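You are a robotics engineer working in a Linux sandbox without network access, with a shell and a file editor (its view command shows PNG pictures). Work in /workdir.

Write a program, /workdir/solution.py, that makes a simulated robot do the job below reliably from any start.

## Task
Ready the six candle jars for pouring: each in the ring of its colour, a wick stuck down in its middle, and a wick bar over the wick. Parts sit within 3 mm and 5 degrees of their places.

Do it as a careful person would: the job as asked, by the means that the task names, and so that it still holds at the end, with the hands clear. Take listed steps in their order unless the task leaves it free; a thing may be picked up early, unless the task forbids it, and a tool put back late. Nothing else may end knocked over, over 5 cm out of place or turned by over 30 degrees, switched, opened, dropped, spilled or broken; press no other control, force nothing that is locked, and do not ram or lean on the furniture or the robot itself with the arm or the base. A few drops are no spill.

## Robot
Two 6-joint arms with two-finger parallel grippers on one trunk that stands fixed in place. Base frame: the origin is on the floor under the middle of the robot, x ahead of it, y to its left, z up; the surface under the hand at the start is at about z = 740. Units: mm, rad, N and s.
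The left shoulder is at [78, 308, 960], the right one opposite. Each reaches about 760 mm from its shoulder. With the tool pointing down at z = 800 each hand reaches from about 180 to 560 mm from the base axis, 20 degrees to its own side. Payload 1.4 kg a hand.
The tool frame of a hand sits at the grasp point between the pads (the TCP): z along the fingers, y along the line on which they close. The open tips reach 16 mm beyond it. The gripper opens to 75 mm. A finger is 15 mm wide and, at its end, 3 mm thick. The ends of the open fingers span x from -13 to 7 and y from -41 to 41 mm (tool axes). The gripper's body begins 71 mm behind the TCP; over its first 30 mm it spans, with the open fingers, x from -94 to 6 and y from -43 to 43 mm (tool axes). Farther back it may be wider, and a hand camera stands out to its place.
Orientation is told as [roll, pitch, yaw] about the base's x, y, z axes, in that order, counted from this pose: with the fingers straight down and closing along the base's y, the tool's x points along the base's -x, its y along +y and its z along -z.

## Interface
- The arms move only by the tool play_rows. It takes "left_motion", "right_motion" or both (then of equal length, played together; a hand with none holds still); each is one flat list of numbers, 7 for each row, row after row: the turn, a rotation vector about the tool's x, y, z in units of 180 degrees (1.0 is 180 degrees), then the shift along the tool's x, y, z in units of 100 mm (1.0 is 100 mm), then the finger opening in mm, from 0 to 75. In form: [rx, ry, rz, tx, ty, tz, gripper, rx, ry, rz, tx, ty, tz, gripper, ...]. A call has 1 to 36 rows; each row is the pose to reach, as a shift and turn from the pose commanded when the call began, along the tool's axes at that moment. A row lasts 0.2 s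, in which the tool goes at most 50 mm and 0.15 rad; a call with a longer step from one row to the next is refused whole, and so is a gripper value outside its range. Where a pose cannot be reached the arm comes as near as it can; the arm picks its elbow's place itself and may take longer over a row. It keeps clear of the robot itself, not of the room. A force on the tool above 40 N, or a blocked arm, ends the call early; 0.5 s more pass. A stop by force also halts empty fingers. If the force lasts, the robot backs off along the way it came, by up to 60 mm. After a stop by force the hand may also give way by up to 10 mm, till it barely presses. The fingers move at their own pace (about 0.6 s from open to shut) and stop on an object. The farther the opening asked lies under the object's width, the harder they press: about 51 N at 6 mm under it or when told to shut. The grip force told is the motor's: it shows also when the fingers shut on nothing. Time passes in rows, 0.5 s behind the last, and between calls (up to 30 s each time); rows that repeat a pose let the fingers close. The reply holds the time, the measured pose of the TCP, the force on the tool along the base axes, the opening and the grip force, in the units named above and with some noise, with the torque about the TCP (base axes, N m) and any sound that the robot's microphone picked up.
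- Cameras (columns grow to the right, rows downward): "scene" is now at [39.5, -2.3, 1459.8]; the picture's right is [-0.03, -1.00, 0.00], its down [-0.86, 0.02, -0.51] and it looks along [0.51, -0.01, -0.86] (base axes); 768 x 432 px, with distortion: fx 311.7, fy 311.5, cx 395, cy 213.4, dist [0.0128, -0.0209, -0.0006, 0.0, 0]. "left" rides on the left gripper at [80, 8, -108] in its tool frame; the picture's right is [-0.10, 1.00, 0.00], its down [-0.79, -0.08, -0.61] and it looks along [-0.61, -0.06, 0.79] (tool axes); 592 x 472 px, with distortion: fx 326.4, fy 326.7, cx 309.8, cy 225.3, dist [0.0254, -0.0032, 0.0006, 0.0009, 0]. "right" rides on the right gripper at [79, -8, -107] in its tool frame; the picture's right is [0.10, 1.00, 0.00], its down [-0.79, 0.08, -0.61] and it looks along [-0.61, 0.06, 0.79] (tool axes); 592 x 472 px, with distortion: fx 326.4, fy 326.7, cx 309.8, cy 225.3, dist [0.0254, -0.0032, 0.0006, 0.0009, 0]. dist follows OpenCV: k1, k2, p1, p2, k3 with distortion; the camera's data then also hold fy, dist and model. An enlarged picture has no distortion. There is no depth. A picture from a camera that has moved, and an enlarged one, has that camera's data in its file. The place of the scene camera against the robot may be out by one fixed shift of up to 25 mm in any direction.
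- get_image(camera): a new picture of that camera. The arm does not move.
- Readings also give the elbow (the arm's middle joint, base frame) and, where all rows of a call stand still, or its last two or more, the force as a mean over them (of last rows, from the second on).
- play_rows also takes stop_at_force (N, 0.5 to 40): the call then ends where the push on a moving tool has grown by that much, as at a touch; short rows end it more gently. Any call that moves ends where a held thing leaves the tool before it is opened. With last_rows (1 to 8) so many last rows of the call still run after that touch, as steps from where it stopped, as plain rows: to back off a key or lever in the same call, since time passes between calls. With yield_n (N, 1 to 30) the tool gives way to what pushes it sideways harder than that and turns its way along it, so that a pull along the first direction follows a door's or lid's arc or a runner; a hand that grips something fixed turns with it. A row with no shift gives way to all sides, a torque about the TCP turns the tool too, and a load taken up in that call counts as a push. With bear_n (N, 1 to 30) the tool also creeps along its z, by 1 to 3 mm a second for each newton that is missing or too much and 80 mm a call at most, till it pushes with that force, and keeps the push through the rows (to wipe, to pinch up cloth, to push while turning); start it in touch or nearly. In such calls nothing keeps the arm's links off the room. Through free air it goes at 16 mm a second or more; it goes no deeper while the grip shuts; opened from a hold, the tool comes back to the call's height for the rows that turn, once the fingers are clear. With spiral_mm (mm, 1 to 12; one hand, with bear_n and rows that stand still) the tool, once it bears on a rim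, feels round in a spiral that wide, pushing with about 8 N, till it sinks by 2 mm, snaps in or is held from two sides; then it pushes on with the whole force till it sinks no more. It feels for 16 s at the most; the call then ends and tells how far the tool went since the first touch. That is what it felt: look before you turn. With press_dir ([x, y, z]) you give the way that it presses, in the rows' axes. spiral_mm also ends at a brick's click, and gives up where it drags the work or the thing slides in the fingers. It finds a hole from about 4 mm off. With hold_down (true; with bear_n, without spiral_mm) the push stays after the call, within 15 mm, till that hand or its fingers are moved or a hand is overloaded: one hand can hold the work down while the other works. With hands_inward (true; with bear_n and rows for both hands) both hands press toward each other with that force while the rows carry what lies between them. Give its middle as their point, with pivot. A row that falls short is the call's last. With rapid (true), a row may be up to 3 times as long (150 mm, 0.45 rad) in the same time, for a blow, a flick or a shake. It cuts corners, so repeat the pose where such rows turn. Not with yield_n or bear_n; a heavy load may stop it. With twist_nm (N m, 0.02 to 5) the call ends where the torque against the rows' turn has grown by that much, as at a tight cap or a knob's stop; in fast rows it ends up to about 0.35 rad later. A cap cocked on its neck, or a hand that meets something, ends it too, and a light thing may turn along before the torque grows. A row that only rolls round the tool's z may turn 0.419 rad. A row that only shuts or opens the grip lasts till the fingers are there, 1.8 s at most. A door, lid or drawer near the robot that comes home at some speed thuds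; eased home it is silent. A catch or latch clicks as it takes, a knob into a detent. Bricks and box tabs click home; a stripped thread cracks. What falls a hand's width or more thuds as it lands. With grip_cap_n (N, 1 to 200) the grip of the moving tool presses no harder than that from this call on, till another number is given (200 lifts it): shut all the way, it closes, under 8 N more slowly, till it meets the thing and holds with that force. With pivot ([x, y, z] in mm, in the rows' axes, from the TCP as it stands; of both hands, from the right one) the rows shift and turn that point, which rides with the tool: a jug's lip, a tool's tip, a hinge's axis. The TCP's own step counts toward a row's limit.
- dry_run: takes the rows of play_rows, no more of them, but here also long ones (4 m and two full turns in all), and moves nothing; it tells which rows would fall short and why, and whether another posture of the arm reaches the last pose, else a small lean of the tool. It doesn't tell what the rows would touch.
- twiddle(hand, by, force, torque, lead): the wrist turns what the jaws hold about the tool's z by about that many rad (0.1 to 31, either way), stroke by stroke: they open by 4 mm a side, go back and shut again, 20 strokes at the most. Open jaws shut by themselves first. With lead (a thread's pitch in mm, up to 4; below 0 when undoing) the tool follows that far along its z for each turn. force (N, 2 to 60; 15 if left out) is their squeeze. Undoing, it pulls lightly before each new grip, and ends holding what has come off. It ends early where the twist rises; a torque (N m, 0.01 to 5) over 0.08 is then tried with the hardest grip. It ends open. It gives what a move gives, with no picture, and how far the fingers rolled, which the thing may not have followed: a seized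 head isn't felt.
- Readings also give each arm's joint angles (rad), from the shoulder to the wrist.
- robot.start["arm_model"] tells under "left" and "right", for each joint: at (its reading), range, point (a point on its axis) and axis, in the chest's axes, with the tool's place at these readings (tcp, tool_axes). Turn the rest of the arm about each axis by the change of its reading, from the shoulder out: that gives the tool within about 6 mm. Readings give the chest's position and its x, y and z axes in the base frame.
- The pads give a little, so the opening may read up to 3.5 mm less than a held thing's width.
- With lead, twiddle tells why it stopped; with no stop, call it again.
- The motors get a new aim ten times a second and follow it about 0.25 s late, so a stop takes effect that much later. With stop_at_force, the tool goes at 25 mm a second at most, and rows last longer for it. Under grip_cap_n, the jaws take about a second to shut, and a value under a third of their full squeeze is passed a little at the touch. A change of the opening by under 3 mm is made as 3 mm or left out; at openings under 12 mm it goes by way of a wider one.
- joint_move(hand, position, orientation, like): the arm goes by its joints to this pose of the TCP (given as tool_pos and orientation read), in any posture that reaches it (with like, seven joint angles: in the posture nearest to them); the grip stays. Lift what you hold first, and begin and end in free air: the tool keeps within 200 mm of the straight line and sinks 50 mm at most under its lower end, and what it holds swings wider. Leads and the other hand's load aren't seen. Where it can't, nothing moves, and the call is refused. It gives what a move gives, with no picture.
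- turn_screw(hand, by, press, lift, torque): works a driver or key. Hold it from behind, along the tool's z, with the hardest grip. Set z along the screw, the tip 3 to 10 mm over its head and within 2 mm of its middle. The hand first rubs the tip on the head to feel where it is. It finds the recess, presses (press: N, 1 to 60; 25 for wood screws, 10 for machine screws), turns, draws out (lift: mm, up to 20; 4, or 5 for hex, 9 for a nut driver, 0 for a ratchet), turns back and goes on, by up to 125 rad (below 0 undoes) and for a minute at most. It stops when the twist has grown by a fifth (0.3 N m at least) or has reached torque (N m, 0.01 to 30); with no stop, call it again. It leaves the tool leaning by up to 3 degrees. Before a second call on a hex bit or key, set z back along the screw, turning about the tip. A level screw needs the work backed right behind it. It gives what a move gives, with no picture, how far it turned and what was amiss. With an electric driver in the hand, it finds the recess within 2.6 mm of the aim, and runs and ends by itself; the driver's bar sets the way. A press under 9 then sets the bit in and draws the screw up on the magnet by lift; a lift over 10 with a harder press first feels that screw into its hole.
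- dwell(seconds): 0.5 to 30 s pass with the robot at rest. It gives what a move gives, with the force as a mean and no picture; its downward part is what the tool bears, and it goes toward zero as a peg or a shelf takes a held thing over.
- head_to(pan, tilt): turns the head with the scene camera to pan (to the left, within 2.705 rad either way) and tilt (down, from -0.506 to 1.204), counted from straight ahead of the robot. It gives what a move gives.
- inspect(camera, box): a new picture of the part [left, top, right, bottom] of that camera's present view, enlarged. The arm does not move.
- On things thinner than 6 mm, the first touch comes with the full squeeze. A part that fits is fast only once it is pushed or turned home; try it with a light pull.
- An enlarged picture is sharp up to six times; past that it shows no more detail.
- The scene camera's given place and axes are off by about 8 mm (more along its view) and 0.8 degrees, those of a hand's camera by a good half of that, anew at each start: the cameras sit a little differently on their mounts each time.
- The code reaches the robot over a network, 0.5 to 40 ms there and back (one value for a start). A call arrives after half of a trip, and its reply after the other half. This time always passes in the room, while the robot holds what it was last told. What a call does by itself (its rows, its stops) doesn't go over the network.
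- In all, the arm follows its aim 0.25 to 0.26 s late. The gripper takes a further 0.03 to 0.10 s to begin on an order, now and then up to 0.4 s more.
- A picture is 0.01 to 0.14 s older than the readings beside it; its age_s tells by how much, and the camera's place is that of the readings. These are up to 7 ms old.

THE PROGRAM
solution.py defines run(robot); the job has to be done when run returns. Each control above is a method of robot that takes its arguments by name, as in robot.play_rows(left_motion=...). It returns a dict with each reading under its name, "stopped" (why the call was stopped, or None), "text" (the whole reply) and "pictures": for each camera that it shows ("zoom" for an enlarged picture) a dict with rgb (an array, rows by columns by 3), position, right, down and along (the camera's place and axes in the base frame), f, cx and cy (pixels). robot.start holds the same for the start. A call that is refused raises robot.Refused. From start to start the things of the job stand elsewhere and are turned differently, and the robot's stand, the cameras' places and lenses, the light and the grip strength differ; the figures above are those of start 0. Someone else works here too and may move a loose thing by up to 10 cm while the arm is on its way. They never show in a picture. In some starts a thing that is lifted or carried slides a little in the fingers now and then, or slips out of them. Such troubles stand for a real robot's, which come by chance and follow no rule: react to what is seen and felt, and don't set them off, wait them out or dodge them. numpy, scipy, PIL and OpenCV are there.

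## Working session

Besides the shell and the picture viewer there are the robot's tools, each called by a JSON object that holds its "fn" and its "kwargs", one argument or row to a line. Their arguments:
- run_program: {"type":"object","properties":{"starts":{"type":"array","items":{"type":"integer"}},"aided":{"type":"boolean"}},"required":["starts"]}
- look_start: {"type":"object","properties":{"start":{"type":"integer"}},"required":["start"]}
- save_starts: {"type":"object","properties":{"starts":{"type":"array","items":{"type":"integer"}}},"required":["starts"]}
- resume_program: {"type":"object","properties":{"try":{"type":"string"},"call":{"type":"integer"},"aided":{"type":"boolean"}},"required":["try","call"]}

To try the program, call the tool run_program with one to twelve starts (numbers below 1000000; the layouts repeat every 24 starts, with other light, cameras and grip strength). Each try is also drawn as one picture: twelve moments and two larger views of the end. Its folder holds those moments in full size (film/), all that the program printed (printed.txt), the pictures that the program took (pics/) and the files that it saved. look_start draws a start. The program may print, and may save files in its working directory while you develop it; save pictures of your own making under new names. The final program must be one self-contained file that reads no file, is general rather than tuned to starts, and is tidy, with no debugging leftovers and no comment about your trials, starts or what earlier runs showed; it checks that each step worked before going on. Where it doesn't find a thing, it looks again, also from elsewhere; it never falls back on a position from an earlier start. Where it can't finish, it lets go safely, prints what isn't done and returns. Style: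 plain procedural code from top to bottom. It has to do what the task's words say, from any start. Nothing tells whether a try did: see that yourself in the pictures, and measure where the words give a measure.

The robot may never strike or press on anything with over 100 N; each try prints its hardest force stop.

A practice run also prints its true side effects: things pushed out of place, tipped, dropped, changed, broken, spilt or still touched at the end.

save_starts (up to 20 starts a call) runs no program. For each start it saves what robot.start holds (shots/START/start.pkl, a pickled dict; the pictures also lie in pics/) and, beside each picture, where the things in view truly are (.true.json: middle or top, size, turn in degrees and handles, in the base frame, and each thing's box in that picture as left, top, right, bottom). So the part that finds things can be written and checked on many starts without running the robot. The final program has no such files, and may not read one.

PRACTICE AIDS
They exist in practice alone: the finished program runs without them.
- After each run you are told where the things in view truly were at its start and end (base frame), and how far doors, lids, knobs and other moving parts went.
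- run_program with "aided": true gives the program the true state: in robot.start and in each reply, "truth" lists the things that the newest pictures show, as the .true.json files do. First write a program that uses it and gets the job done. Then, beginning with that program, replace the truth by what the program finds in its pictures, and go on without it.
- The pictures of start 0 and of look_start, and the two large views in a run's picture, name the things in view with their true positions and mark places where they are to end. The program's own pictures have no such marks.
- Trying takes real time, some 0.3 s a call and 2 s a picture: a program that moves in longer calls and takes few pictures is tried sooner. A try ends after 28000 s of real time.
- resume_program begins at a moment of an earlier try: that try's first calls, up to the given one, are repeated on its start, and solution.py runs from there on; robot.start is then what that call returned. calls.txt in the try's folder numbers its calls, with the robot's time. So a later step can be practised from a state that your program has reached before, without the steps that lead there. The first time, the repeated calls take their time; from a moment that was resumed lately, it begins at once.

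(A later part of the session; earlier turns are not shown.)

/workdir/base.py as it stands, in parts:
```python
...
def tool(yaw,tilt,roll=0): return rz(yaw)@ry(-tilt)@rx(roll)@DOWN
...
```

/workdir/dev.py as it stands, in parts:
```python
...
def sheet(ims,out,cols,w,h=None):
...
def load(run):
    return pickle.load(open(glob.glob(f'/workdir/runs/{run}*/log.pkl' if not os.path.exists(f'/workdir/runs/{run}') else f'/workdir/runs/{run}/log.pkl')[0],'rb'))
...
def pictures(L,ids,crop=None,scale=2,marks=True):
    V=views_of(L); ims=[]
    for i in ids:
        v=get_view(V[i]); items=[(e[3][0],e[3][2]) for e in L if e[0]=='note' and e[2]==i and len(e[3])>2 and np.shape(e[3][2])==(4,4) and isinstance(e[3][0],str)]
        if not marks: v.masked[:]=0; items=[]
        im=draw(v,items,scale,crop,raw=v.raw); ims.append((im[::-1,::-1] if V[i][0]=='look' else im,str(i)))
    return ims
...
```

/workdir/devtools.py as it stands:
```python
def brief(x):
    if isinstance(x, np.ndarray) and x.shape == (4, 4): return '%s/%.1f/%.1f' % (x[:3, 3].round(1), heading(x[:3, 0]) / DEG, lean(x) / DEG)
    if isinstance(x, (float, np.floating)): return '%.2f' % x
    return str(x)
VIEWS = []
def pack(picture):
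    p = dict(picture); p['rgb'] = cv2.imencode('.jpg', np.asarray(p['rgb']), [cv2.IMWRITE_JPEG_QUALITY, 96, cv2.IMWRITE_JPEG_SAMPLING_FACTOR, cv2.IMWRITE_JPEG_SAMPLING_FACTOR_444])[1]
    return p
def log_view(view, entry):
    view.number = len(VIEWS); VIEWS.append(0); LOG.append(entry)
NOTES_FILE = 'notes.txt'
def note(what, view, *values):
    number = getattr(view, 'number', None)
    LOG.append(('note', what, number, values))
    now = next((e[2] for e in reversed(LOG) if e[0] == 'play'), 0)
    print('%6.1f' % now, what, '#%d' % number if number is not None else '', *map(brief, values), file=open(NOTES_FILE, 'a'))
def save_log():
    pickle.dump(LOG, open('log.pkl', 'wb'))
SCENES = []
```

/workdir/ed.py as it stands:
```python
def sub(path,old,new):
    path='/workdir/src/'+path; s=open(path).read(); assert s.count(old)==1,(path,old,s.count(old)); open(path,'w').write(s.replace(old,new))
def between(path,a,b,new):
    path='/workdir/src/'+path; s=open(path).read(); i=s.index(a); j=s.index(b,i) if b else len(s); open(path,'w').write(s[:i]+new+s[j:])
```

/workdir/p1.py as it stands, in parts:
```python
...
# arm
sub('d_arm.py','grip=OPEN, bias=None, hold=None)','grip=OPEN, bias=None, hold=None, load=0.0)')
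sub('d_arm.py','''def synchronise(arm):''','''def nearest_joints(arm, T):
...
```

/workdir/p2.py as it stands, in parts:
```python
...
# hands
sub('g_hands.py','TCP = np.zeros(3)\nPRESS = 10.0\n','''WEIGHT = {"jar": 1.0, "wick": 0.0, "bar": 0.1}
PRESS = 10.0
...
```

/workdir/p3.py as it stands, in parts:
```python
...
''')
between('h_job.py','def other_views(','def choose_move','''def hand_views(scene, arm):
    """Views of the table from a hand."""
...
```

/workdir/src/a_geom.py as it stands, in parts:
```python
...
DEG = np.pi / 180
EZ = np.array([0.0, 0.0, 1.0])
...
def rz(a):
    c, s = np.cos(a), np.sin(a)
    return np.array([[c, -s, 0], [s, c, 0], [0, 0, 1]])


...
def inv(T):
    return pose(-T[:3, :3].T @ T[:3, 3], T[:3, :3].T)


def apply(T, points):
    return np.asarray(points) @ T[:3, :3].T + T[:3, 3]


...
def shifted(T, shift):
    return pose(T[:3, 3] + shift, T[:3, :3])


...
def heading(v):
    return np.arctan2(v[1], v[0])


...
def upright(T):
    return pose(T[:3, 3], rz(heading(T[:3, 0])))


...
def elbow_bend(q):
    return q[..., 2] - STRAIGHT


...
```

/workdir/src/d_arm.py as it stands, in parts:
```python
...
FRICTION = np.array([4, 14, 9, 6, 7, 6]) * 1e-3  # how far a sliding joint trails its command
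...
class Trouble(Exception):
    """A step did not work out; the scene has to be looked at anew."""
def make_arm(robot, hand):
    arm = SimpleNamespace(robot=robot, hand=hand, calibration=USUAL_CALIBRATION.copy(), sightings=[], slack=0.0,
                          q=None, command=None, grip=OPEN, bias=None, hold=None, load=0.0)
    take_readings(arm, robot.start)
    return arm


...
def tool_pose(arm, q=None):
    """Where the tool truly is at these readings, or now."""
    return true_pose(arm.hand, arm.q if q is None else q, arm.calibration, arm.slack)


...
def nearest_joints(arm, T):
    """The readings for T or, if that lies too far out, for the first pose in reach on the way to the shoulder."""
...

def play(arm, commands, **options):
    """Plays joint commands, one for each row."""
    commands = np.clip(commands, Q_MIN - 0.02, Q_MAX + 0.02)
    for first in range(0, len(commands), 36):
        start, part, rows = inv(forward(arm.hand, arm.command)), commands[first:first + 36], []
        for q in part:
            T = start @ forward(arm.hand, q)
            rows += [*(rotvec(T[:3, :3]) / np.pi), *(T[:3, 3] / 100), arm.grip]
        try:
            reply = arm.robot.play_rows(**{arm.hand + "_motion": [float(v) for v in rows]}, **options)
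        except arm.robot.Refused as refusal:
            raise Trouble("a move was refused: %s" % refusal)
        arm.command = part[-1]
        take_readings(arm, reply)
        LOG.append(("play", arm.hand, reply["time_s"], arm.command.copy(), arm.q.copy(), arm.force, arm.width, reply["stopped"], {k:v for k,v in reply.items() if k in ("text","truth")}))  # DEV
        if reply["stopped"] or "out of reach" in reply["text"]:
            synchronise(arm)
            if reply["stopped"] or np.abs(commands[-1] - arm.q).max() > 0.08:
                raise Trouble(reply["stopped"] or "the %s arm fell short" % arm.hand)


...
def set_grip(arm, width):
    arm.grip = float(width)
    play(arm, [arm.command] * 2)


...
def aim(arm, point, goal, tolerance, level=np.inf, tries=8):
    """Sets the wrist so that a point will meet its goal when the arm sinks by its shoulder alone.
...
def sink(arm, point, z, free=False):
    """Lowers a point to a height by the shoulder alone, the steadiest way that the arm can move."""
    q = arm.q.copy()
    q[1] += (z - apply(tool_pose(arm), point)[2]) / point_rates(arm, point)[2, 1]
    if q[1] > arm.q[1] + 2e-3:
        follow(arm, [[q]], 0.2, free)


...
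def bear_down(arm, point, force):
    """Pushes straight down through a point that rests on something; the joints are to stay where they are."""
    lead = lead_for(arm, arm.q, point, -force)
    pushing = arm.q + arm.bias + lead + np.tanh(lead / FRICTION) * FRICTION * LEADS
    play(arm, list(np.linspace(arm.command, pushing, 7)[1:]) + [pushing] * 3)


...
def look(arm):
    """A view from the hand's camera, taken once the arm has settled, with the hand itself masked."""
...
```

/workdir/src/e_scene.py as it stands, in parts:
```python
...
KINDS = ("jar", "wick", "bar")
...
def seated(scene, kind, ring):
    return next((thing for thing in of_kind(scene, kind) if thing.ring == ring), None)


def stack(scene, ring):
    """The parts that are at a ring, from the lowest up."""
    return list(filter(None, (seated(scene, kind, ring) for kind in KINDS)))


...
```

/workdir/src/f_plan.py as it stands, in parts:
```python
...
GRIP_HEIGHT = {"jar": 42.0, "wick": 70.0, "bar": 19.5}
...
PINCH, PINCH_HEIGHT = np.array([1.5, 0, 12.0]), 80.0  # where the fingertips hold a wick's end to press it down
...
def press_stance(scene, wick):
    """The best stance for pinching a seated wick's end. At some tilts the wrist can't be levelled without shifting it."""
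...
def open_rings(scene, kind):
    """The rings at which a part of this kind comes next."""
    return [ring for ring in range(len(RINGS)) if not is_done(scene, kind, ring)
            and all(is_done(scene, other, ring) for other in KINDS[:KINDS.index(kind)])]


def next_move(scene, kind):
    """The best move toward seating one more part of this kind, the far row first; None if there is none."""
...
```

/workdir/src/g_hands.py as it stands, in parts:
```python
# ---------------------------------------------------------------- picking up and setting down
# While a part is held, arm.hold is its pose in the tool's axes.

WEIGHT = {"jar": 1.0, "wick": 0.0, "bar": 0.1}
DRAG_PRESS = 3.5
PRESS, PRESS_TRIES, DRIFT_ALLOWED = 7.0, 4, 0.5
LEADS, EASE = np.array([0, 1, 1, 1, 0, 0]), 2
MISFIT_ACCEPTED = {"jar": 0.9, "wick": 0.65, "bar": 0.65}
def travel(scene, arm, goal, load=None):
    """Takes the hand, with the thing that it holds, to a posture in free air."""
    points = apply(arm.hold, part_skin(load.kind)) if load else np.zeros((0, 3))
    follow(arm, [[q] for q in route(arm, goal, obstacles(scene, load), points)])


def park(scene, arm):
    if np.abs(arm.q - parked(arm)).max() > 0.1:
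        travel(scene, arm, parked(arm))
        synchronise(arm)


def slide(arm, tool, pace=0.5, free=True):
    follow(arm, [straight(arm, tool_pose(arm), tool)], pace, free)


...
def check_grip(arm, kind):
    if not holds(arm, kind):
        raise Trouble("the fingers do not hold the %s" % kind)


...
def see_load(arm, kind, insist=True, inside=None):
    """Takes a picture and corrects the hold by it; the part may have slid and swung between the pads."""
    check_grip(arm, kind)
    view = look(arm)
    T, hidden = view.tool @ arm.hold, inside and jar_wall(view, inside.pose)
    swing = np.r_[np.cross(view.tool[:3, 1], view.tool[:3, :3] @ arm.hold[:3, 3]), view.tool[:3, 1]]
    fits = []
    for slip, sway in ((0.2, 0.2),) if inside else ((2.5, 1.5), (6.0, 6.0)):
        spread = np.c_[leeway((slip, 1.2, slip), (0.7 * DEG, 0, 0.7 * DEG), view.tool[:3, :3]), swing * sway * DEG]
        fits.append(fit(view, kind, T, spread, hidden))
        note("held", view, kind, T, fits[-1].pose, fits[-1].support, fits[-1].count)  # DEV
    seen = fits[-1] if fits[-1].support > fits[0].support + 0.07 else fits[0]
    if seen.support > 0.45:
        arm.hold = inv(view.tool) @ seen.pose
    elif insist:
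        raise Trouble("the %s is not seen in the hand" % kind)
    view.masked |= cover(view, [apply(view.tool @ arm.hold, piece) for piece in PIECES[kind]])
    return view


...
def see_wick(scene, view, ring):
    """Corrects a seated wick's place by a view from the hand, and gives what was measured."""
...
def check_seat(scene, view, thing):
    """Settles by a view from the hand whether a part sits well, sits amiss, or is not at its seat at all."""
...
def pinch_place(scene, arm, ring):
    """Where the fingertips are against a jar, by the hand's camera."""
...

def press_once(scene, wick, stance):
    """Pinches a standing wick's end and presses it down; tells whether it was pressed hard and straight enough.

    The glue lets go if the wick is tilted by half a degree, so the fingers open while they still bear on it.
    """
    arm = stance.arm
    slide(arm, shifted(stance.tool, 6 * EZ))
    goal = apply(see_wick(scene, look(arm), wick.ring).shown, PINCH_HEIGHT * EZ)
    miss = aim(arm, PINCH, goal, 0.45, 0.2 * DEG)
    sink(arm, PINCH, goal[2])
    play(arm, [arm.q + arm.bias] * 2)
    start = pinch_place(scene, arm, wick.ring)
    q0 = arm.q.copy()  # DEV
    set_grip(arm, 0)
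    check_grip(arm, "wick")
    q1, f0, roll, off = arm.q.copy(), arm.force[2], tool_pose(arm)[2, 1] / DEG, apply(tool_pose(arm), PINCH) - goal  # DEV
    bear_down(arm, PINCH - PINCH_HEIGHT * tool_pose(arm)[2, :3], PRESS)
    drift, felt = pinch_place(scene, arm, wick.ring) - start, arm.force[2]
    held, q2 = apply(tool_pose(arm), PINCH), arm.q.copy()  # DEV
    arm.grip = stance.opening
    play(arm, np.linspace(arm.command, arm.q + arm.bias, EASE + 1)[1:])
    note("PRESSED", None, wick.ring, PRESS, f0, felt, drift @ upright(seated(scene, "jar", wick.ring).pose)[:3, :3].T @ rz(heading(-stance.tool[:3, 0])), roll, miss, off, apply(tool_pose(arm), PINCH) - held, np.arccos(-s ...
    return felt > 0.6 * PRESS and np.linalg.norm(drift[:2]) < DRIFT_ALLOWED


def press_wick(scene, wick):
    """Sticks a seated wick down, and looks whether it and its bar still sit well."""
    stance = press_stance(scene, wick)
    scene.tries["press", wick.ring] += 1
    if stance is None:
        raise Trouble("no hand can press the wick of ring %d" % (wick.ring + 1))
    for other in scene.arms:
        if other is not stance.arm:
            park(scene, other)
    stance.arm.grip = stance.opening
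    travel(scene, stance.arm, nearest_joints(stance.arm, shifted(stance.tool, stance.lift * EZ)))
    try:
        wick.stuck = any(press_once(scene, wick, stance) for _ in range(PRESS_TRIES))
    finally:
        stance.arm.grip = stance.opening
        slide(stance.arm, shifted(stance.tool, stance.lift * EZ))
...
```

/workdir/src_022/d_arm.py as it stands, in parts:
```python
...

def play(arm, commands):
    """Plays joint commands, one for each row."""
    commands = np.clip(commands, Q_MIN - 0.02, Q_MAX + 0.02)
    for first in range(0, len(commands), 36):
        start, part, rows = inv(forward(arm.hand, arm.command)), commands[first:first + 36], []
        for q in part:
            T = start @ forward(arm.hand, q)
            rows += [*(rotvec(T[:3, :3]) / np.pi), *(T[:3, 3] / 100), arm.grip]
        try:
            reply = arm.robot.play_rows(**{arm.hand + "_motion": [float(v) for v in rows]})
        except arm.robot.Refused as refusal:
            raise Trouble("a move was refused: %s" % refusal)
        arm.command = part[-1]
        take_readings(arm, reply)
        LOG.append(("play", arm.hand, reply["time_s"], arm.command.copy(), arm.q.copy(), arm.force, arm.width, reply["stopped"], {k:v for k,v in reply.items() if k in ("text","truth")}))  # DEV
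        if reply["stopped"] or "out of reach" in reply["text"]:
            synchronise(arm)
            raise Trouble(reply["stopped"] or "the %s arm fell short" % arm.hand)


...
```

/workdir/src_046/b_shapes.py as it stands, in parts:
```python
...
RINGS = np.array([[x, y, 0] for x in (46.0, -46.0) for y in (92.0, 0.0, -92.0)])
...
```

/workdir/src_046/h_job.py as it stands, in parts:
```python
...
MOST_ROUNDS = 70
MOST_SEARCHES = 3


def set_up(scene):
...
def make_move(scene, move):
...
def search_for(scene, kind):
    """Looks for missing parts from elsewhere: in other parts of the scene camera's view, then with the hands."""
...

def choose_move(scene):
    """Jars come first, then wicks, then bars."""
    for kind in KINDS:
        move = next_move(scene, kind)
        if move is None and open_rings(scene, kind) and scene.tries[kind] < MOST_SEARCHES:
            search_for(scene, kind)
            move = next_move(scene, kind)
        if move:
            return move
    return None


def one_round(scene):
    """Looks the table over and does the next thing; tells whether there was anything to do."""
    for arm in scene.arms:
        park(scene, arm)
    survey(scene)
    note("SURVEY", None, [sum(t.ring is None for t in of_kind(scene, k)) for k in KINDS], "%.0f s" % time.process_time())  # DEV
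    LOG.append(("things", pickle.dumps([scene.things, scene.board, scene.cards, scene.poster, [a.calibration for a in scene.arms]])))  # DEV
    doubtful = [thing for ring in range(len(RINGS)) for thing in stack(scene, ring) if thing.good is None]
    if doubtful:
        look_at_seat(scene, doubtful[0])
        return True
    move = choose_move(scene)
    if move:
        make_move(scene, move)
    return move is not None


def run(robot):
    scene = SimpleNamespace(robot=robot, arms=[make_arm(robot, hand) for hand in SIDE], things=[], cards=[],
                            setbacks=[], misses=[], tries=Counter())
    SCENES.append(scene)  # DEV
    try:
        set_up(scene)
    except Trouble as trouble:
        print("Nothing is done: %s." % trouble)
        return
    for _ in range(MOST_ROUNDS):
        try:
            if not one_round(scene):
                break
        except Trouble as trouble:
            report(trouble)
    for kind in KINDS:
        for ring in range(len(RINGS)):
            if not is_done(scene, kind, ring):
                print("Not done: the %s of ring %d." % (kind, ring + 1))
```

```bash
cd /workdir && python3 - <<'EOF'
import pickle,numpy as np
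rows=pickle.load(open('rows048.pkl','rb'))
for r in sorted(rows,key=lambda r:-np.linalg.norm(r['ba'][0]) if r['ba'][0] is not None else 0)[:24]:
    print(r['run'],r['var'],r['was'],'S' if r['res'] else 'f',r['ba'][0][:2],r['ba'][1][:2], r['p'] and round(np.linalg.norm(r['p'][4][:2]),2))
print('failures with small offsets')
for r in rows:
    if not r['res'] and r['p'] and np.linalg.norm(r['ba'][0])<2.3: print(r['run'],r['var'],r['was'],r['ba'][0][:2],round(np.linalg.norm(r['p'][4][:2]),2))
EOF
```

```text
2 (5.0, 0, 4) True f [-5. -4.] [ 3. 13.] 1.01
6 False True f [3. 5.] [-10.  -9.] None
7 (5.0, 1, 4) True f [-1.  5.] [-3. 13.] 0.02
6 (8.0, 1, 2) True S [3. 4.] [3. 4.] 0.32
19 (5.0, 0, 2) True S [ 3. -3.] [ 3. -3.] 0.18
4 (5.0, 1, 2) True S [3. 3.] [3. 4.] 0.6
4 (5.0, 0, 4) True f [3. 3.] [-13.  -1.] 1.1
1 (8.0, 0, 4) False S [ 3. -2.] [ 2. -1.] 0.07
6 (6.5, 1, 2) True S [2. 3.] [1. 3.] 0.22
6 (8.0, 0, 4) True S [3. 2.] [3. 2.] 0.17
8 (8.0, 1, 4) True S [3. 2.] [3. 1.] 0.3
19 (5.0, 0, 4) False S [ 1. -3.] [ 0. -3.] 0.36
19 (8.0, 0, 2) True S [-1. -3.] [ 0. -3.] 1.42
4 (8.0, 0, 2) True f [3. 1.] [ 1. 13.] 0.56
5 (5.0, 1, 4) True f [-3. -1.] [ 5. 12.] 0.68
1 (8.0, 1, 2) True S [3. 0.] [3. 0.] 0.8
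19 (5.0, 1, 4) False f [ 0. -3.] [ 2. 14.] 0.52
19 (3.0, 1, 2) False f [ 2. -2.] [ 1. 14.] 0.87
19 (8.0, 0, 4) False S [ 2. -2.] [ 2. -2.] 0.13
2 (8.0, 0, 2) True S [-2. -2.] [-1. -2.] 0.38
2 (8.0, 1, 2) False f [-2. -2.] [ 6. 12.] 0.62
2 (5.0, 1, 4) True f [-2. -2.] [ 6. 12.] 0.09
5 (8.0, 0, 4) True S [-2. -2.] [-2. -1.] 0.63
7 (5.0, 0, 4) False f [-2.  2.] [-4. 13.] 0.81
failures with small offsets
1 (3.0, 1, 2) True [-1.  1.] 1.38
10 (5.0, 0, 2) True [1. 1.] 0.14
10 (5.0, 0, 4) True [-1.  2.] 0.91
10 (8.0, 0, 4) False [1. 0.] 0.53
19 (5.0, 1, 2) False [-1. -1.] 0.6
19 (6.5, 1, 2) False [ 0. -2.] 1.25
2 (5.0, 1, 2) False [-1. -2.] 0.53
2 (8.0, 0, 4) False [-1. -1.] 0.55
2 (3.0, 1, 2) False [-1. -2.] 0.8
2 (5.0, 0, 2) False [ 0. -2.] 1.18
4 (5.0, 1, 4) False [1. 0.] 1.21
5 (5.0, 1, 2) False [1. 0.] 0.6
5 (6.5, 1, 2) False [-1.  0.] 0.4
5 (8.0, 1, 4) True [ 1. -1.] 1.37
5 (3.0, 1, 2) False [ 0. -1.] 0.62
8 (5.0, 0, 4) False [1. 0.] 0.4
```

```bash
cd /workdir && cat > t56.py <<'EOF'
import pickle,glob,sys,numpy as np
np.set_printoptions(precision=1,suppress=True,linewidth=200)
for run in sorted(glob.glob('runs/%s_start*'%sys.argv[1])):
    L=[e for e in pickle.load(open(run+'/log.pkl','rb')) if e[0] in('note','look')]
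    out=[]
    for i,e in enumerate(L):
        if e[1]=='PRESSED':
            b=next(x for x in L[i::-1] if x[1]=='measure'); a=next((x for x in L[i:] if x[1]=='measure'),None)
            lk=next(x for x in L[i::-1] if x[0]=='look'); tool=lk[5]
            y=tool[:3,1]; off=e[3][7]
            out.append(((a[3][3]-b[3][3])@y, off@y, b[3][3]@y, a[3][3]@y))
    if out:
        o=np.array(out); print(run[5:],lk[1],'shift',o[:,0],'aimed off',o[:,1],'bias',np.median(o[:,0]-o[:,1]).round(2))
EOF
python3 t56.py 048
```

```text
048_start0 right shift [-0.1] aimed off [-0.4] bias 0.31
048_start1 left shift [-0.3 -0.2  0.  -0.4] aimed off [ 0.4 -0.1  0.1 -0.5] bias -0.11
048_start10 right shift [ 0.1 -0.2  0.5  0.2 -0.3  0.4 -0.3  0.6  0.2 -0.8] aimed off [-0.  -0.2  0.3  0.  -0.1  0.  -0.1 -0.1  0.1 -0.6] bias 0.12
048_start12 left shift [-0.3] aimed off [0.3] bias -0.58
048_start19 left shift [-0.5 -1.  -1.1 -1.1 -1.4 -1.1 -2.1 -1.4 -0.6 -0.5] aimed off [ 0.5  0.   0.3 -0.5 -0.2  0.3 -0.2  0.   0.1  0.3] bias -1.1
048_start2 left shift [-2.1 -2.  -1.  -2.7 -2.5 -1.4 -1.5 -1.7 -2.2 -2. ] aimed off [ 0.2 -0.6  0.5 -0.4 -0.6  0.5  0.  -0.3  0.2 -0.2] bias -1.81
048_start3 left shift [-0.  -0.3] aimed off [0.7 0.1] bias -0.59
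048_start4 left shift [1.1 1.8 0.9 1.  0.6 1.5 2.2 0.2 1.5 0.1] aimed off [-0.7  0.  -0.1  0.1 -1.7  0.   0.3 -1.3 -0.2 -0.7] bias 1.6
048_start5 left shift [-0.6 -0.1 -0.  -0.5  0.4  0.4  0.1 -0.7 -0.1  0. ] aimed off [ 0.  -0.2 -0.3  0.  -0.2  0.3  0.1 -0.7  0.1  0.4] bias 0.01
048_start6 left shift [ 0.7  0.8  0.8  0.5  0.   0.4  0.6  0.2 -0.   0.6] aimed off [ 0.1  0.3  0.6  0.1 -0.4 -0.1  0.3 -0.  -0.2 -0.3] bias 0.44
048_start7 right shift [ 1.6 -0.2  0.4] aimed off [0.1 0.1 0.2] bias 0.2
048_start8 left shift [-0.5 -0.2  0.1 -0.2  0.6  0.1  0.3 -0.1  0.3  0.4] aimed off [-0.3 -0.  -0.2 -0.5  0.6  0.2  0.3  0.1  0.2 -0.1] bias -0.03
```

```bash
cd /workdir && cat > t57.py <<'EOF'
import pickle,glob,sys,numpy as np,collections
np.set_printoptions(precision=1,suppress=True,linewidth=200)
for run in sorted(glob.glob('runs/%s_start*'%sys.argv[1])):
    L=[e for e in pickle.load(open(run+'/log.pkl','rb')) if e[0] in('note','look')]
    out=collections.defaultdict(list); last=None
    for e in L:
        if e[0]=='look': lk=e
        elif e[1]=='held' and last is not lk:
            last=lk
            kind,T0,T,sup,cnt=e[3]; H=np.linalg.inv(lk[5])@T
            h={'jar':42,'wick':70,'bar':10}[kind]
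            if sup>0.6: out[lk[1],kind].append((H@[0,0,h,1])[1])
    print(run[5:],' | '.join('%s %s %.2f±%.2f(%d)'%(k[0][0],k[1],np.median(v),np.std(v),len(v)) for k,v in sorted(out.items())))
EOF
python3 t57.py 048; python3 t57.py 022
```

```text
048_start0 r jar 0.20±0.14(6) | r wick 0.09±0.03(2)
048_start1 l jar -0.68±0.17(10) | l wick -0.67±0.07(3) | r wick 0.43±0.00(1)
048_start10 l wick -2.20±0.15(3) | r jar -0.06±0.20(24) | r wick -0.27±0.11(2)
048_start12 l jar -0.88±0.14(4) | r wick 0.13±0.28(2)
048_start19 l jar -1.21±0.16(23) | l wick -1.17±0.16(15)
048_start2 l jar -1.64±0.14(22) | l wick -1.52±0.15(14)
048_start3 l jar -0.31±0.19(3) | l wick -0.17±0.00(1)
048_start4 l jar 1.50±0.17(20) | l wick 1.70±0.15(6) | r wick 0.41±0.00(1)
048_start5 l jar -0.65±0.21(24) | l wick -0.37±0.16(6)
048_start6 l jar 0.54±0.22(24) | l wick 0.34±0.00(1) | r wick -0.38±0.16(6)
048_start7 r jar 0.28±0.09(8) | r wick 0.11±0.07(3)
048_start8 l jar 0.07±0.16(22) | l wick 0.21±0.11(6)
022_start10 l jar -1.37±0.14(6) | r bar 0.24±0.35(12) | r jar 0.30±0.14(6) | r wick 0.12±0.36(12)
022_start12 l bar -0.87±0.14(6) | l jar -1.28±0.20(10) | l wick -1.17±0.10(6) | r bar -0.01±0.09(9) | r jar -0.18±0.13(3) | r wick -0.24±0.17(9)
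022_start16 r bar 0.20±0.16(2) | r jar 0.12±0.01(2) | r wick 0.28±0.00(1)
022_start19 l jar -0.94±0.30(11) | l wick -1.05±0.00(1) | r bar -0.38±0.27(12) | r jar -0.56±0.04(2) | r wick -0.62±0.20(10)
022_start2 l bar -0.59±0.07(4) | l jar -1.26±0.32(12) | l wick -1.58±0.13(9) | r bar -0.50±0.09(8) | r wick -0.90±0.06(4)
022_start20 l bar 0.34±0.03(2) | l jar -0.60±0.64(8) | r bar 0.13±0.19(10) | r jar 0.64±0.00(2) | r wick 0.46±0.14(8)
022_start4 l bar -0.33±0.10(8) | l jar 0.90±0.20(10) | l wick 0.90±0.05(4) | r bar 0.37±0.23(10) | r jar 0.31±0.17(2) | r wick 0.25±0.19(11)
022_start5 l bar -0.44±0.24(4) | l jar -0.23±0.19(10) | l wick -0.32±0.25(9) | r bar -0.10±0.17(13) | r jar -0.21±0.04(2) | r wick -0.22±0.18(5)
022_start6 l bar 0.75±0.04(2) | l jar 0.67±0.26(8) | l wick 0.69±0.12(3) | r bar -0.25±0.28(12) | r jar -0.09±0.18(4) | r wick -0.20±0.18(8)
022_start7 l jar -0.88±0.23(6) | l wick -0.73±0.00(1) | r bar 1.39±0.55(3) | r jar 1.19±0.40(62) | r wick 0.78±0.31(2)
022_start8 l bar -1.46±0.98(7) | l jar -1.10±0.39(16) | l wick -0.87±0.22(10) | r bar 0.68±0.24(9) | r wick 0.26±0.20(9)
022_start9 l bar -0.77±0.11(2) | l jar 0.88±0.28(8) | l wick 1.15±0.04(3) | r bar 0.48±0.20(9) | r jar 0.87±0.15(2) | r wick 0.39±0.20(11)
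```

```bash
cd /workdir && python3 - <<'EOF'
from ed import *
sub('d_arm.py','''np.tanh(lead / FRICTION) * FRICTION * LEADS''','''np.tanh(lead / FRICTION) * FRICTION * [0, 1, 1, 1, 0, 0]''')
sub('d_arm.py','def play(arm, commands, **options):','def play(arm, commands):')
sub('d_arm.py','[float(v) for v in rows]}, **options)','[float(v) for v in rows]})')
sub('d_arm.py','''slack=0.0,
                          q=None,''','''slack=0.0,
                          aside=0.0, q=None,''')
sub('g_hands.py','PRESS, PRESS_TRIES, DRIFT_ALLOWED = 7.0, 4, 0.5\nLEADS, EASE = np.array([0, 1, 1, 1, 0, 0]), 2','PRESS, PRESS_TRIES, DRIFT_ALLOWED, PLUNGE_ALLOWED = 8.0, 5, 0.4, 9.0')
sub('g_hands.py','''# While a part is held, arm.hold is its pose in the tool's axes.
''','''# While a part is held, arm.hold is its pose in the tool's axes. The pads centre what they hold, so
# held parts show by how much the fingers lie beside where the calibration has them: arm.aside.
''')
sub('g_hands.py','''        arm.hold = inv(view.tool) @ seen.pose
    elif''','''        arm.hold = inv(view.tool) @ seen.pose
        if kind != "bar":
            arm.aside += 0.4 * (apply(arm.hold, GRIP_HEIGHT[kind] * EZ)[1] - arm.aside)
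    elif''')
between('g_hands.py','def press_once(',None,'''def press_once(scene, wick, stance):
    """Pinches a standing wick's end and presses it down; tells whether it was pressed hard and straight enough.

    The glue lets go if the wick is tilted by half a degree, so the fingers open while they still bear on it.
    """
    arm, pinch_point = stance.arm, PINCH + [0, stance.arm.aside, 0]
    slide(arm, shifted(stance.tool, 6 * EZ))
    seen = see_wick(scene, look(arm), wick.ring)
    goal = apply((seen.shown + seen.goal) / 2, PINCH_HEIGHT * EZ)
    miss = aim(arm, pinch_point, goal, 0.45, 0.2 * DEG)
    sink(arm, pinch_point, goal[2])
    play(arm, [arm.q + arm.bias] * 2)
    start = pinch_place(scene, arm, wick.ring)
    q0 = arm.q.copy()  # DEV
    set_grip(arm, 0)
    check_grip(arm, "wick")
    q1, f0, roll, off = arm.q.copy(), arm.force[2], tool_pose(arm)[2, 1] / DEG, apply(tool_pose(arm), pinch_point) - goal  # DEV
    bear_down(arm, PINCH - PINCH_HEIGHT * tool_pose(arm)[2, :3], PRESS)
    drift, felt = pinch_place(scene, arm, wick.ring) - start, arm.force[2]
    held, q2 = apply(tool_pose(arm), PINCH), arm.q.copy()  # DEV
    arm.grip = stance.opening
    play(arm, np.linspace(arm.command, arm.q + arm.bias, 3)[1:])
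    plunge = goal[2] - apply(tool_pose(arm), PINCH)[2]
    note("PRESSED", None, wick.ring, PRESS, f0, felt, drift @ upright(seated(scene, "jar", wick.ring).pose)[:3, :3].T @ rz(heading(-stance.tool[:3, 0])), roll, miss, off, apply(tool_pose(arm), PINCH) - held, np.arccos(-stance.tool[2, 2]) / DEG, elbow_bend(q0) / DEG, (q1 - q0) * 1e3, (q2 - q1) * 1e3, plunge)  # DEV
    on_bar = plunge > PLUNGE_ALLOWED and seated(scene, "bar", wick.ring)
    return felt > 0.6 * PRESS and np.linalg.norm(drift[:2]) < DRIFT_ALLOWED and not on_bar


def press_wick(scene, wick):
    """Sticks a seated wick down, and looks whether it and its bar still sit well."""
    stance = press_stance(scene, wick)
    scene.tries["press", wick.ring] += 1
    if stance is None:
        raise Trouble("no hand can press the wick of ring %d" % (wick.ring + 1))
    arm = stance.arm
    for other in scene.arms:
        if other is not arm:
            park(scene, other)
    scene.setbacks.append(stance.tool)
    arm.grip = stance.opening
    travel(scene, arm, nearest_joints(arm, shifted(stance.tool, stance.lift * EZ)))
    try:
        wick.stuck = any(press_once(scene, wick, stance) for _ in range(PRESS_TRIES))
    finally:
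        if arm.grip < stance.opening:
            set_grip(arm, stance.opening)
        slide(arm, shifted(stance.tool, stance.lift * EZ))
    if wick.stuck:
        scene.setbacks.pop()
        scene.tries["press", wick.ring] = 0
    view = look(arm)
    for thing in stack(scene, wick.ring)[1:]:
        thing.looks, thing.good = 0, None
        check_seat(scene, view, thing)
''')
between('h_job.py','def choose_move(','def one_round(','''def choose_move(scene, kind):
    move = next_move(scene, kind)
    if move is None and open_rings(scene, kind) and scene.tries[kind] < MOST_SEARCHES:
        search_for(scene, kind)
        move = next_move(scene, kind)
    return move


def wicks_to_press(scene, kind):
    """The wicks to stick down once the parts of this kind are in. Threading a bar may undo that, so it is done anew."""
    return [parts[1] for parts in (stack(scene, ring) for ring in range(len(RINGS)))
            if len(parts) > 1 and parts[-1].kind == kind and parts[1].good and not parts[1].stuck
            and scene.tries["press", parts[1].ring] < MOST_PRESSES]


''')
sub('h_job.py','''    move = choose_move(scene)
    if move:
        make_move(scene, move)
    return move is not None
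''','''    for kind in KINDS:
        move = choose_move(scene, kind)
        if move:
            make_move(scene, move)
            return True
        wicks = wicks_to_press(scene, kind)
        for wick in wicks:
            press_wick(scene, wick)
        if wicks:
            return True
    return False
''')
sub('h_job.py','MOST_SEARCHES = 3\n','MOST_SEARCHES = 3\nMOST_PRESSES = 3\n')
sub('h_job.py','''                print("Not done: the %s of ring %d." % (kind, ring + 1))''','''                print("Not done: the %s of ring %d." % (kind, ring + 1))
            elif kind == "wick" and not seated(scene, kind, ring).stuck:
                print("Not done: the wick of ring %d may not be stuck down." % (ring + 1))''')
EOF
python3 build.py; python3 lint.py | grep -v "unused local"; grep -n "SETBACK" runs/022_start4/notes.txt runs/022_start6/notes.txt runs/022_start20/notes.txt | cut -c1-190 | head -40
```

```text
2033 lines
unused: []
long lines: [608, 734, 1169, 1790, 1797, 1866, 1950, 1951, 1995, 2000]
runs/022_start4/notes.txt:740: 717.2 SETBACK  the bar does not go over the wick
runs/022_start4/notes.txt:792: 758.8 SETBACK  the bar does not go over the wick
runs/022_start4/notes.txt:844: 801.9 SETBACK  the bar does not go over the wick
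runs/022_start4/notes.txt:896: 845.2 SETBACK  the bar does not go over the wick
runs/022_start6/notes.txt:256: 397.0 SETBACK  the right arm fell short
runs/022_start6/notes.txt:516: 588.4 SETBACK  the bar is not seen in the hand
runs/022_start6/notes.txt:562: 629.2 SETBACK  the bar is not seen in the hand
runs/022_start6/notes.txt:608: 666.9 SETBACK  the bar is not seen in the hand
runs/022_start6/notes.txt:654: 704.2 SETBACK  the bar is not seen in the hand
runs/022_start6/notes.txt:700: 743.0 SETBACK  the bar is not seen in the hand
runs/022_start6/notes.txt:808: 808.7 SETBACK  the wick is not seen at its place
runs/022_start6/notes.txt:1002: 926.6 SETBACK  the bar is not seen in the hand
runs/022_start6/notes.txt:1048: 965.6 SETBACK  the bar is not seen in the hand
runs/022_start6/notes.txt:1094:1003.4 SETBACK  the bar is not seen in the hand
runs/022_start6/notes.txt:1140:1041.1 SETBACK  the bar is not seen in the hand
runs/022_start6/notes.txt:1186:1078.5 SETBACK  the bar is not seen in the hand
runs/022_start6/notes.txt:1232:1119.1 SETBACK  the bar is not seen in the hand
runs/022_start6/notes.txt:1347:1210.6 SETBACK  the bar does not go over the wick
runs/022_start6/notes.txt:1403:1254.4 SETBACK  the bar does not go over the wick
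runs/022_start6/notes.txt:1626:1367.0 SETBACK  the bar does not go over the wick
runs/022_start6/notes.txt:1911:1533.2 SETBACK  the bar does not go over the wick
runs/022_start20/notes.txt:126: 241.7 SETBACK  stopped in row 5 (left hand): the held thing left the tool; the commanded pose is now the measured one
runs/022_start20/notes.txt:187: 332.6 SETBACK  the jar is not where it was
runs/022_start20/notes.txt:218: 386.9 SETBACK  the jar is not where it was
runs/022_start20/notes.txt:473: 673.8 SETBACK  stopped in row 5 (right hand): the arm was blocked (hand on something outside); the commanded pose is now the measured one
```

```bash
cd /workdir && cat dev.py | head -70; sed -n 700,745p runs/022_start4/notes.txt | grep -v "seat \|perch\|measure" | cut -c1-220; sed -n 1325,1348p runs/022_start6/notes.txt | grep -v "perch" | cut -c1-220;  sed -n 505,517p runs/022_start6/notes.txt | cut -c1-220
```

```text
import glob,json,pickle,time,sys,os
def source(): return ''.join(open(f).read() for f in sorted(glob.glob('/workdir/src/[a-z]_*.py')))
exec(compile(source(),'sol','exec'))
np.set_printoptions(precision=2,suppress=True,linewidth=190)
def loadpic(path):
    p=json.load(open(path+'.json')); p['rgb']=cv2.imread(path+'.png')[:,:,::-1].copy(); return p
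def draw(view,items,scale=2,crop=None,raw=None):
    im=(view.rgb if raw is None else raw).clip(0,255).astype(np.uint8)[:,:,::-1].copy()
    im[view.masked>0]=im[view.masked>0]//2+np.uint8([60,0,0])
    im=cv2.resize(im,None,fx=scale,fy=scale,interpolation=cv2.INTER_CUBIC); allp=[]
    for it in items:
        kind,T=it[:2]; hid=view.masked if len(it)<3 or it[2] is None else view.masked|it[2]
        l,t=visible_outline(view,kind,T,hid)
        if not len(l): continue
        px,n=image_outline(view,apply(T,l),t@T[:3,:3].T); o=edge_offsets(view,px,n,1.5); allp.append(px)
        for p,k in zip((px+.5)*scale-.5,o): cv2.circle(im,tuple(int(v*16) for v in p),20,(0,255,0) if abs(k)<1 else (0,0,255),-1,cv2.LINE_AA,4)
    if crop and allp:
        a=np.vstack(allp); lo=np.maximum(0,(a.min(0)-crop)*scale).astype(int); hi=((a.max(0)+crop)*scale).astype(int); im=im[lo[1]:hi[1],lo[0]:hi[0]]
    return im
def sheet(ims,out,cols,w,h=None):
    h=h or int(w*.8); cells=[]
    for im in ims:
        lab=None
        if isinstance(im,tuple): im,lab=im
        s=min(w/im.shape[1],h/im.shape[0]); m=cv2.resize(im,None,fx=s,fy=s,interpolation=cv2.INTER_AREA)[:h,:w]
        c=np.zeros((h,w,3),np.uint8); c[:m.shape[0],:m.shape[1]]=m
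        if lab: cv2.putText(c,lab,(3,14),0,.5,(0,0,0),3); cv2.putText(c,lab,(3,14),0,.5,(0,255,255),1)
        cells.append(c)
    while len(cells)%cols: cells.append(np.zeros((h,w,3),np.uint8))
    cv2.imwrite(out,np.vstack([np.hstack(cells[i:i+cols]) for i in range(0,len(cells),cols)]))
LOG=[]
def truth(start):
    T={}
    for k in (start%24,start%24+24):
        for f in glob.glob(f'/workdir/shots/{k}/pics/*.true.json'):
            for t in json.load(open(f))['things']: T[(t['name'],tuple(t['centre']))]=t
    return list(T.values())

exec(open('/workdir/devtools.py').read())
NOTES_FILE='/dev/null'
def load(run):
    return pickle.load(open(glob.glob(f'/workdir/runs/{run}*/log.pkl' if not os.path.exists(f'/workdir/runs/{run}') else f'/workdir/runs/{run}/log.pkl')[0],'rb'))
def unpack(p):
    return dict(p,rgb=cv2.imdecode(p['rgb'],1))
def views_of(L): return [e for e in L if e[0] in ('look','scene')]
def get_view(e):
    if e[0]=='scene':
        p=unpack(e[1]); v=make_view(p); v.camera=e[2]
    else:
        p=unpack(e[2]); v=make_view(p); v.camera,v.tool=e[4],e[5]; v.masked=cover(v,[apply(v.tool,x) for x in hand_pieces(e[1],e[6])[:3]])
    v.raw=p['rgb']; return v
def pictures(L,ids,crop=None,scale=2,marks=True):
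    V=views_of(L); ims=[]
    for i in ids:
        v=get_view(V[i]); items=[(e[3][0],e[3][2]) for e in L if e[0]=='note' and e[2]==i and len(e[3])>2 and np.shape(e[3][2])==(4,4) and isinstance(e[3][0],str)]
        if not marks: v.masked[:]=0; items=[]
        im=draw(v,items,scale,crop,raw=v.raw); ims.append((im[::-1,::-1] if V[i][0]=='look' else im,str(i)))
    return ims
def show(run,ids,cols=3,w=520,h=None,crop=None,out='v/a.png',**k):
    sheet(pictures(load(run),ids,crop,**k),out,cols,w,h)

def things_at(L,t):
    now=0; best=None
    for e in L:
        if e[0]=='play': now=e[2]
        if e[0]=='things' and now<=t+0.5: best=e
    return pickle.loads(best[1])
def scene_at(L,t):
    th,board,cards,poster,cals=things_at(L,t)
    arms=[SimpleNamespace(hand=h,calibration=c,slack=0.0,q=None,grip=75.0,hold=None) for h,c in zip(SIDE,cals)]
 690.2 board #150 board [579.9 -78.  760. ]/-0.8/0.0 [579.6 -78.  760.3]/-0.8/0.0 1.00 88
 690.2 board #150 board [579.9 -78.  760. ]/-0.8/0.0 [579.6 -78.  760.3]/-0.8/0.0 1.00 88
 690.2 board #150 board [579.9 -78.  760. ]/-0.8/0.0 [579.6 -78.  760.3]/-0.8/0.0 1.00 88
 690.2 board #150 board [579.9 -78.  760. ]/-0.8/0.0 [579.6 -78.  760.3]/-0.8/0.0 1.00 88
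 690.2 SURVEY  [0, 0, 6] 78 s
 690.2 MOVE  bar [431.8 -10.2 740. ]/-40.8/0.0 0 left 34.96 [428.8  -7.6 759.5]/139.2/140.0 [622.5  17.4 826.9]/77.7/138.0
 697.9 pick #153 bar [431.8 -10.2 740. ]/-40.8/0.0 [430.4  -9.3 739.4]/-41.1/0.0 0.96
 702.6 reached  [-0.65  0.66 -1.73]
 703.7 grip  bar [ 7.84  0.   16.96] 16.40
 709.4 held #154 bar [610.4  10.9 853.5]/-90.7/15.0 [610.    8.9 853.1]/-90.7/15.0 0.93 41
 709.4 held #154 bar [610.4  10.9 853.5]/-90.7/15.0 [610.    8.  852.9]/-90.7/15.0 0.93 41
 714.1 aimed  0.88 [-0.34  0.36  1.61]
 715.5 sunk  [ 2.32 -1.28  0.6 ] 14.54
 717.2 SETBACK  the bar does not go over the wick
 726.9 aimed  0.70 [ 0.99 -0.42  5.52]
 728.0 sunk  [-1.05  1.46 -1.25] 0.68
 734.6 board #155 board [579.9 -78.  760. ]/-0.8/0.0 [579.6 -78.  760.3]/-0.8/0.0 1.00 89
1183.0 seat #219 jar [529.3 -65.2 752. ]/90.1/0.0 [528.6 -65.2 752. ]/90.1/0.2 0.91 139 4
1183.0 seat #219 wick [528.2 -65.1 758. ]/90.1/0.0 [528.3 -65.4 758. ]/90.1/0.0 0.86 43 4
1183.0 measure #219 wick 4 None [ 0.54 -0.46  0.  ] 0.00 0.00
1183.0 board #219 board [574.2 -64.7 760. ]/0.1/0.0 [574.2 -64.7 760.2]/0.1/0.0 1.00 91
1183.0 seat #219 jar [ 528.4 -156.8  752.2]/90.1/0.0 [ 528.4 -157.4  752.3]/90.1/0.2 0.91 141 5
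1183.0 measure #219 jar 5 None [ 0.07 -0.59  0.07] 0.00 0.16
1183.0 seat #219 jar [ 528.9 -157.4  752. ]/90.1/0.0 [ 528.6 -157.4  752.1]/90.1/0.2 0.92 139 5
1183.0 seat #219 wick [ 528.4 -157.2  758.1]/90.1/0.0 [ 528.5 -157.   758.1]/90.1/0.0 0.82 40 5
1183.0 measure #219 wick 5 None [ 0.37 -0.08  0.  ] 0.00 0.00
1183.0 SURVEY  [0, 0, 5] 143 s
1183.0 MOVE  bar [ 580.3 -432.9  740. ]/168.9/0.0 1 right 25.93 [ 576.4 -432.2  759.5]/168.9/140.0 [616.2 -68.7 827.1]/-80.0/138.5
1190.1 pick #222 bar [ 580.3 -432.9  740. ]/168.9/0.0 [ 579.2 -434.   739.6]/169.2/0.0 0.92
1194.8 reached  [ 1.06 -0.64  1.3 ]
1196.0 grip  bar [11.36  0.   17.62] 16.00
1203.2 held #223 bar [604.9 -67.2 851. ]/89.6/12.6 [604.7 -66.2 850.6]/89.4/12.6 0.91 46
1203.2 held #223 bar [604.9 -67.2 851. ]/89.6/12.6 [604.8 -66.4 850.3]/89.4/12.6 0.96 45
1203.2 seat #223 jar [621.  -64.6 752. ]/90.1/0.0 [621.2 -64.1 751.9]/90.1/0.1 0.94 124 1
1203.2 seat #223 jar [621.  -64.6 752. ]/90.1/0.0 [621.2 -64.1 751.9]/90.1/0.1 0.94 124 1
1203.2 seat #223 wick [620.7 -64.3 757.9]/90.1/0.0 [621.7 -64.8 757.9]/90.1/0.0 0.69 32 1
1203.2 measure #223 wick 1 None [3.01 9.41 0.  ] 0.00 0.00
1207.3 aimed  0.38 [0.23 0.11 2.81]
1208.9 sunk  [5.71 2.37 1.27] 12.79
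1210.6 SETBACK  the bar does not go over the wick
1219.9 aimed  0.53 [2.83 2.04 9.19]
 568.0 measure #131 jar 5 None [ 0.1  -0.58  0.08] 0.00 0.14
 568.0 seat #131 jar [ 528.9 -157.4  752. ]/90.1/0.0 [ 528.6 -157.4  752.1]/90.1/0.1 0.92 139 5
 568.0 seat #131 wick [ 528.4 -157.2  758.1]/90.1/0.0 [ 528.5 -156.9  758.1]/90.1/0.0 0.82 40 5
 568.0 measure #131 wick 5 None [ 0.38 -0.08  0.  ] 0.00 0.00
 568.0 SURVEY  [0, 0, 6] 59 s
 568.0 MOVE  bar [ 695.7 -282.3  740. ]/14.5/0.0 0 right 82.52 [ 691.9 -283.3  759.5]/-165.5/129.0 [615.4  23.3 826.9]/-73.3/127.6
 575.8 pick #134 bar [ 695.7 -282.3  740. ]/14.5/0.0 [ 694.9 -282.7  740.1]/14.8/0.0 0.92
 580.8 reached  [ 1.49 -0.49  1.7 ]
 581.9 grip  bar [15.36  0.   15.38] 16.00
 588.4 held #135 bar [601.9  27.2 849.2]/90.0/14.3 [601.   26.9 851.3]/89.9/14.3 0.43 35
 588.4 held #135 bar [601.9  27.2 849.2]/90.0/14.3 [603.7  28.  843.4]/91.3/15.6 0.30 61
 588.4 SETBACK  the bar is not seen in the hand
 598.8 aimed  0.38 [ 7.65  5.06 14.84]
```

```bash
cd /workdir && python3 -c "
from dev import *
sheet(pictures(load('022_start6'),[135,223],None,2)+pictures(load('022_start6'),[135,223],None,2,False),'v/a.png',2,700)
"; grep "MOVE  bar" runs/022_start6/notes.txt | cut -c1-150 | tail -22
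```

```text
 607.0 MOVE  bar [371.3 -69.7 740. ]/40.0/0.0 0 left 82.78 [368.3 -72.3 759.5]/-140.0/129.0 [615.4  31.3 826.9]/73.5/127.6
 648.0 MOVE  bar [348.6  13.  740. ]/-40.1/0.0 0 left 83.80 [345.6  15.5 759.5]/139.9/129.0 [615.4  31.3 826.9]/73.5/127.6
 685.4 MOVE  bar [349.   12.9 740. ]/-40.1/0.0 0 left 89.80 [345.9  15.5 759.5]/139.9/129.0 [615.4  31.3 826.9]/73.5/127.6
 722.8 MOVE  bar [ 582.5 -263.   740. ]/4.7/0.0 0 right 90.33 [ 578.5 -263.3  759.5]/-175.3/129.0 [615.4  23.3 826.9]/-73.3/127.6
 760.0 MOVE  bar [429.    8.3 740. ]/40.1/0.0 0 right 94.38 [425.9   5.7 759.5]/-139.9/129.0 [615.4  23.3 826.9]/-73.3/127.6
 829.1 MOVE  bar [622.9  29.5 807.6]/89.1/1.0 None right 93.59 [618.1  25.6 826.5]/-74.2/127.6 [426.9   7.4 759.5]/-140.0/129.0
 906.7 MOVE  bar [426.6   5.9 740. ]/39.9/0.0 0 right 94.38 [423.5   3.3 759.5]/-140.1/129.0 [615.4  23.3 826.9]/-73.3/127.6
 945.0 MOVE  bar [350.1  11.9 740. ]/-40.1/0.0 0 left 95.80 [347.1  14.5 759.5]/139.9/129.0 [615.4  31.3 826.9]/73.5/127.6
 983.8 MOVE  bar [429.7   9.2 740. ]/40.1/0.0 0 right 100.38 [426.6   6.7 759.5]/-139.9/129.0 [615.4  23.3 826.9]/-73.3/127.6
1021.7 MOVE  bar [351.1  71.4 740. ]/-40.2/0.0 0 left 101.79 [348.1  73.9 759.5]/139.8/129.0 [615.4  31.3 826.9]/73.5/127.6
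1058.8 MOVE  bar [410.  -10.8 740. ]/40.1/0.0 0 right 106.38 [406.9 -13.4 759.5]/-139.9/129.0 [615.4  23.3 826.9]/-73.3/127.6
1097.5 MOVE  bar [368.7  92.3 740. ]/-40.8/0.0 0 left 107.85 [365.7  94.9 759.5]/139.2/129.0 [615.4  31.3 826.9]/73.5/127.6
1138.0 MOVE  bar [430.5   9.1 740. ]/40.6/0.0 0 right 112.38 [427.4   6.5 759.5]/-139.4/129.0 [615.4  23.3 826.9]/-73.3/127.6
1183.0 MOVE  bar [ 580.3 -432.9  740. ]/168.9/0.0 1 right 25.93 [ 576.4 -432.2  759.5]/168.9/140.0 [616.2 -68.7 827.1]/-80.0/138.5
1228.8 MOVE  bar [410.1 -11.4 740. ]/40.1/0.0 1 right 31.92 [407.  -14.  759.5]/-139.9/140.0 [616.2 -68.7 827.1]/-80.0/138.5
1271.9 MOVE  bar [410.  -11.7 740. ]/40.3/0.0 1 right 37.92 [406.9 -14.3 759.5]/-139.7/140.0 [616.2 -68.7 827.1]/-80.0/138.5
1341.3 MOVE  bar [ 522.4 -377.6  740. ]/1.0/0.0 2 right 20.01 [ 518.4 -377.6  759.5]/-179.0/140.0 [ 617.  -160.7  827.2]/-81.6/139.0
1385.1 MOVE  bar [409.2 -10.8 740. ]/40.3/0.0 2 right 21.27 [406.1 -13.4 759.5]/-139.7/155.0 [ 616.3 -160.7  827.1]/-84.4/152.4
1423.4 MOVE  bar [351.2  70.1 740. ]/-40.0/0.0 3 left 6.45 [348.1  72.7 759.5]/140.0/140.0 [528.1  31.2 827.5]/90.1/140.0
1463.2 MOVE  bar [ 672.  -344.8  740. ]/155.2/0.0 4 right 7.03 [ 668.4 -343.1  759.5]/155.2/140.0 [528.2 -68.8 827.5]/-89.9/140.0
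1504.3 MOVE  bar [ 679.5 -470.7  740. ]/168.1/0.0 5 right 7.55 [ 675.6 -469.9  759.5]/168.1/140.0 [ 528.4 -160.8  827.5]/-89.9/140.0
1550.5 MOVE  bar [368.  -71.6 740. ]/40.3/0.0 5 right 2.85 [364.9 -74.2 759.5]/-139.7/165.0 [ 528.4 -160.8  827.5]/-89.9/165.0
```

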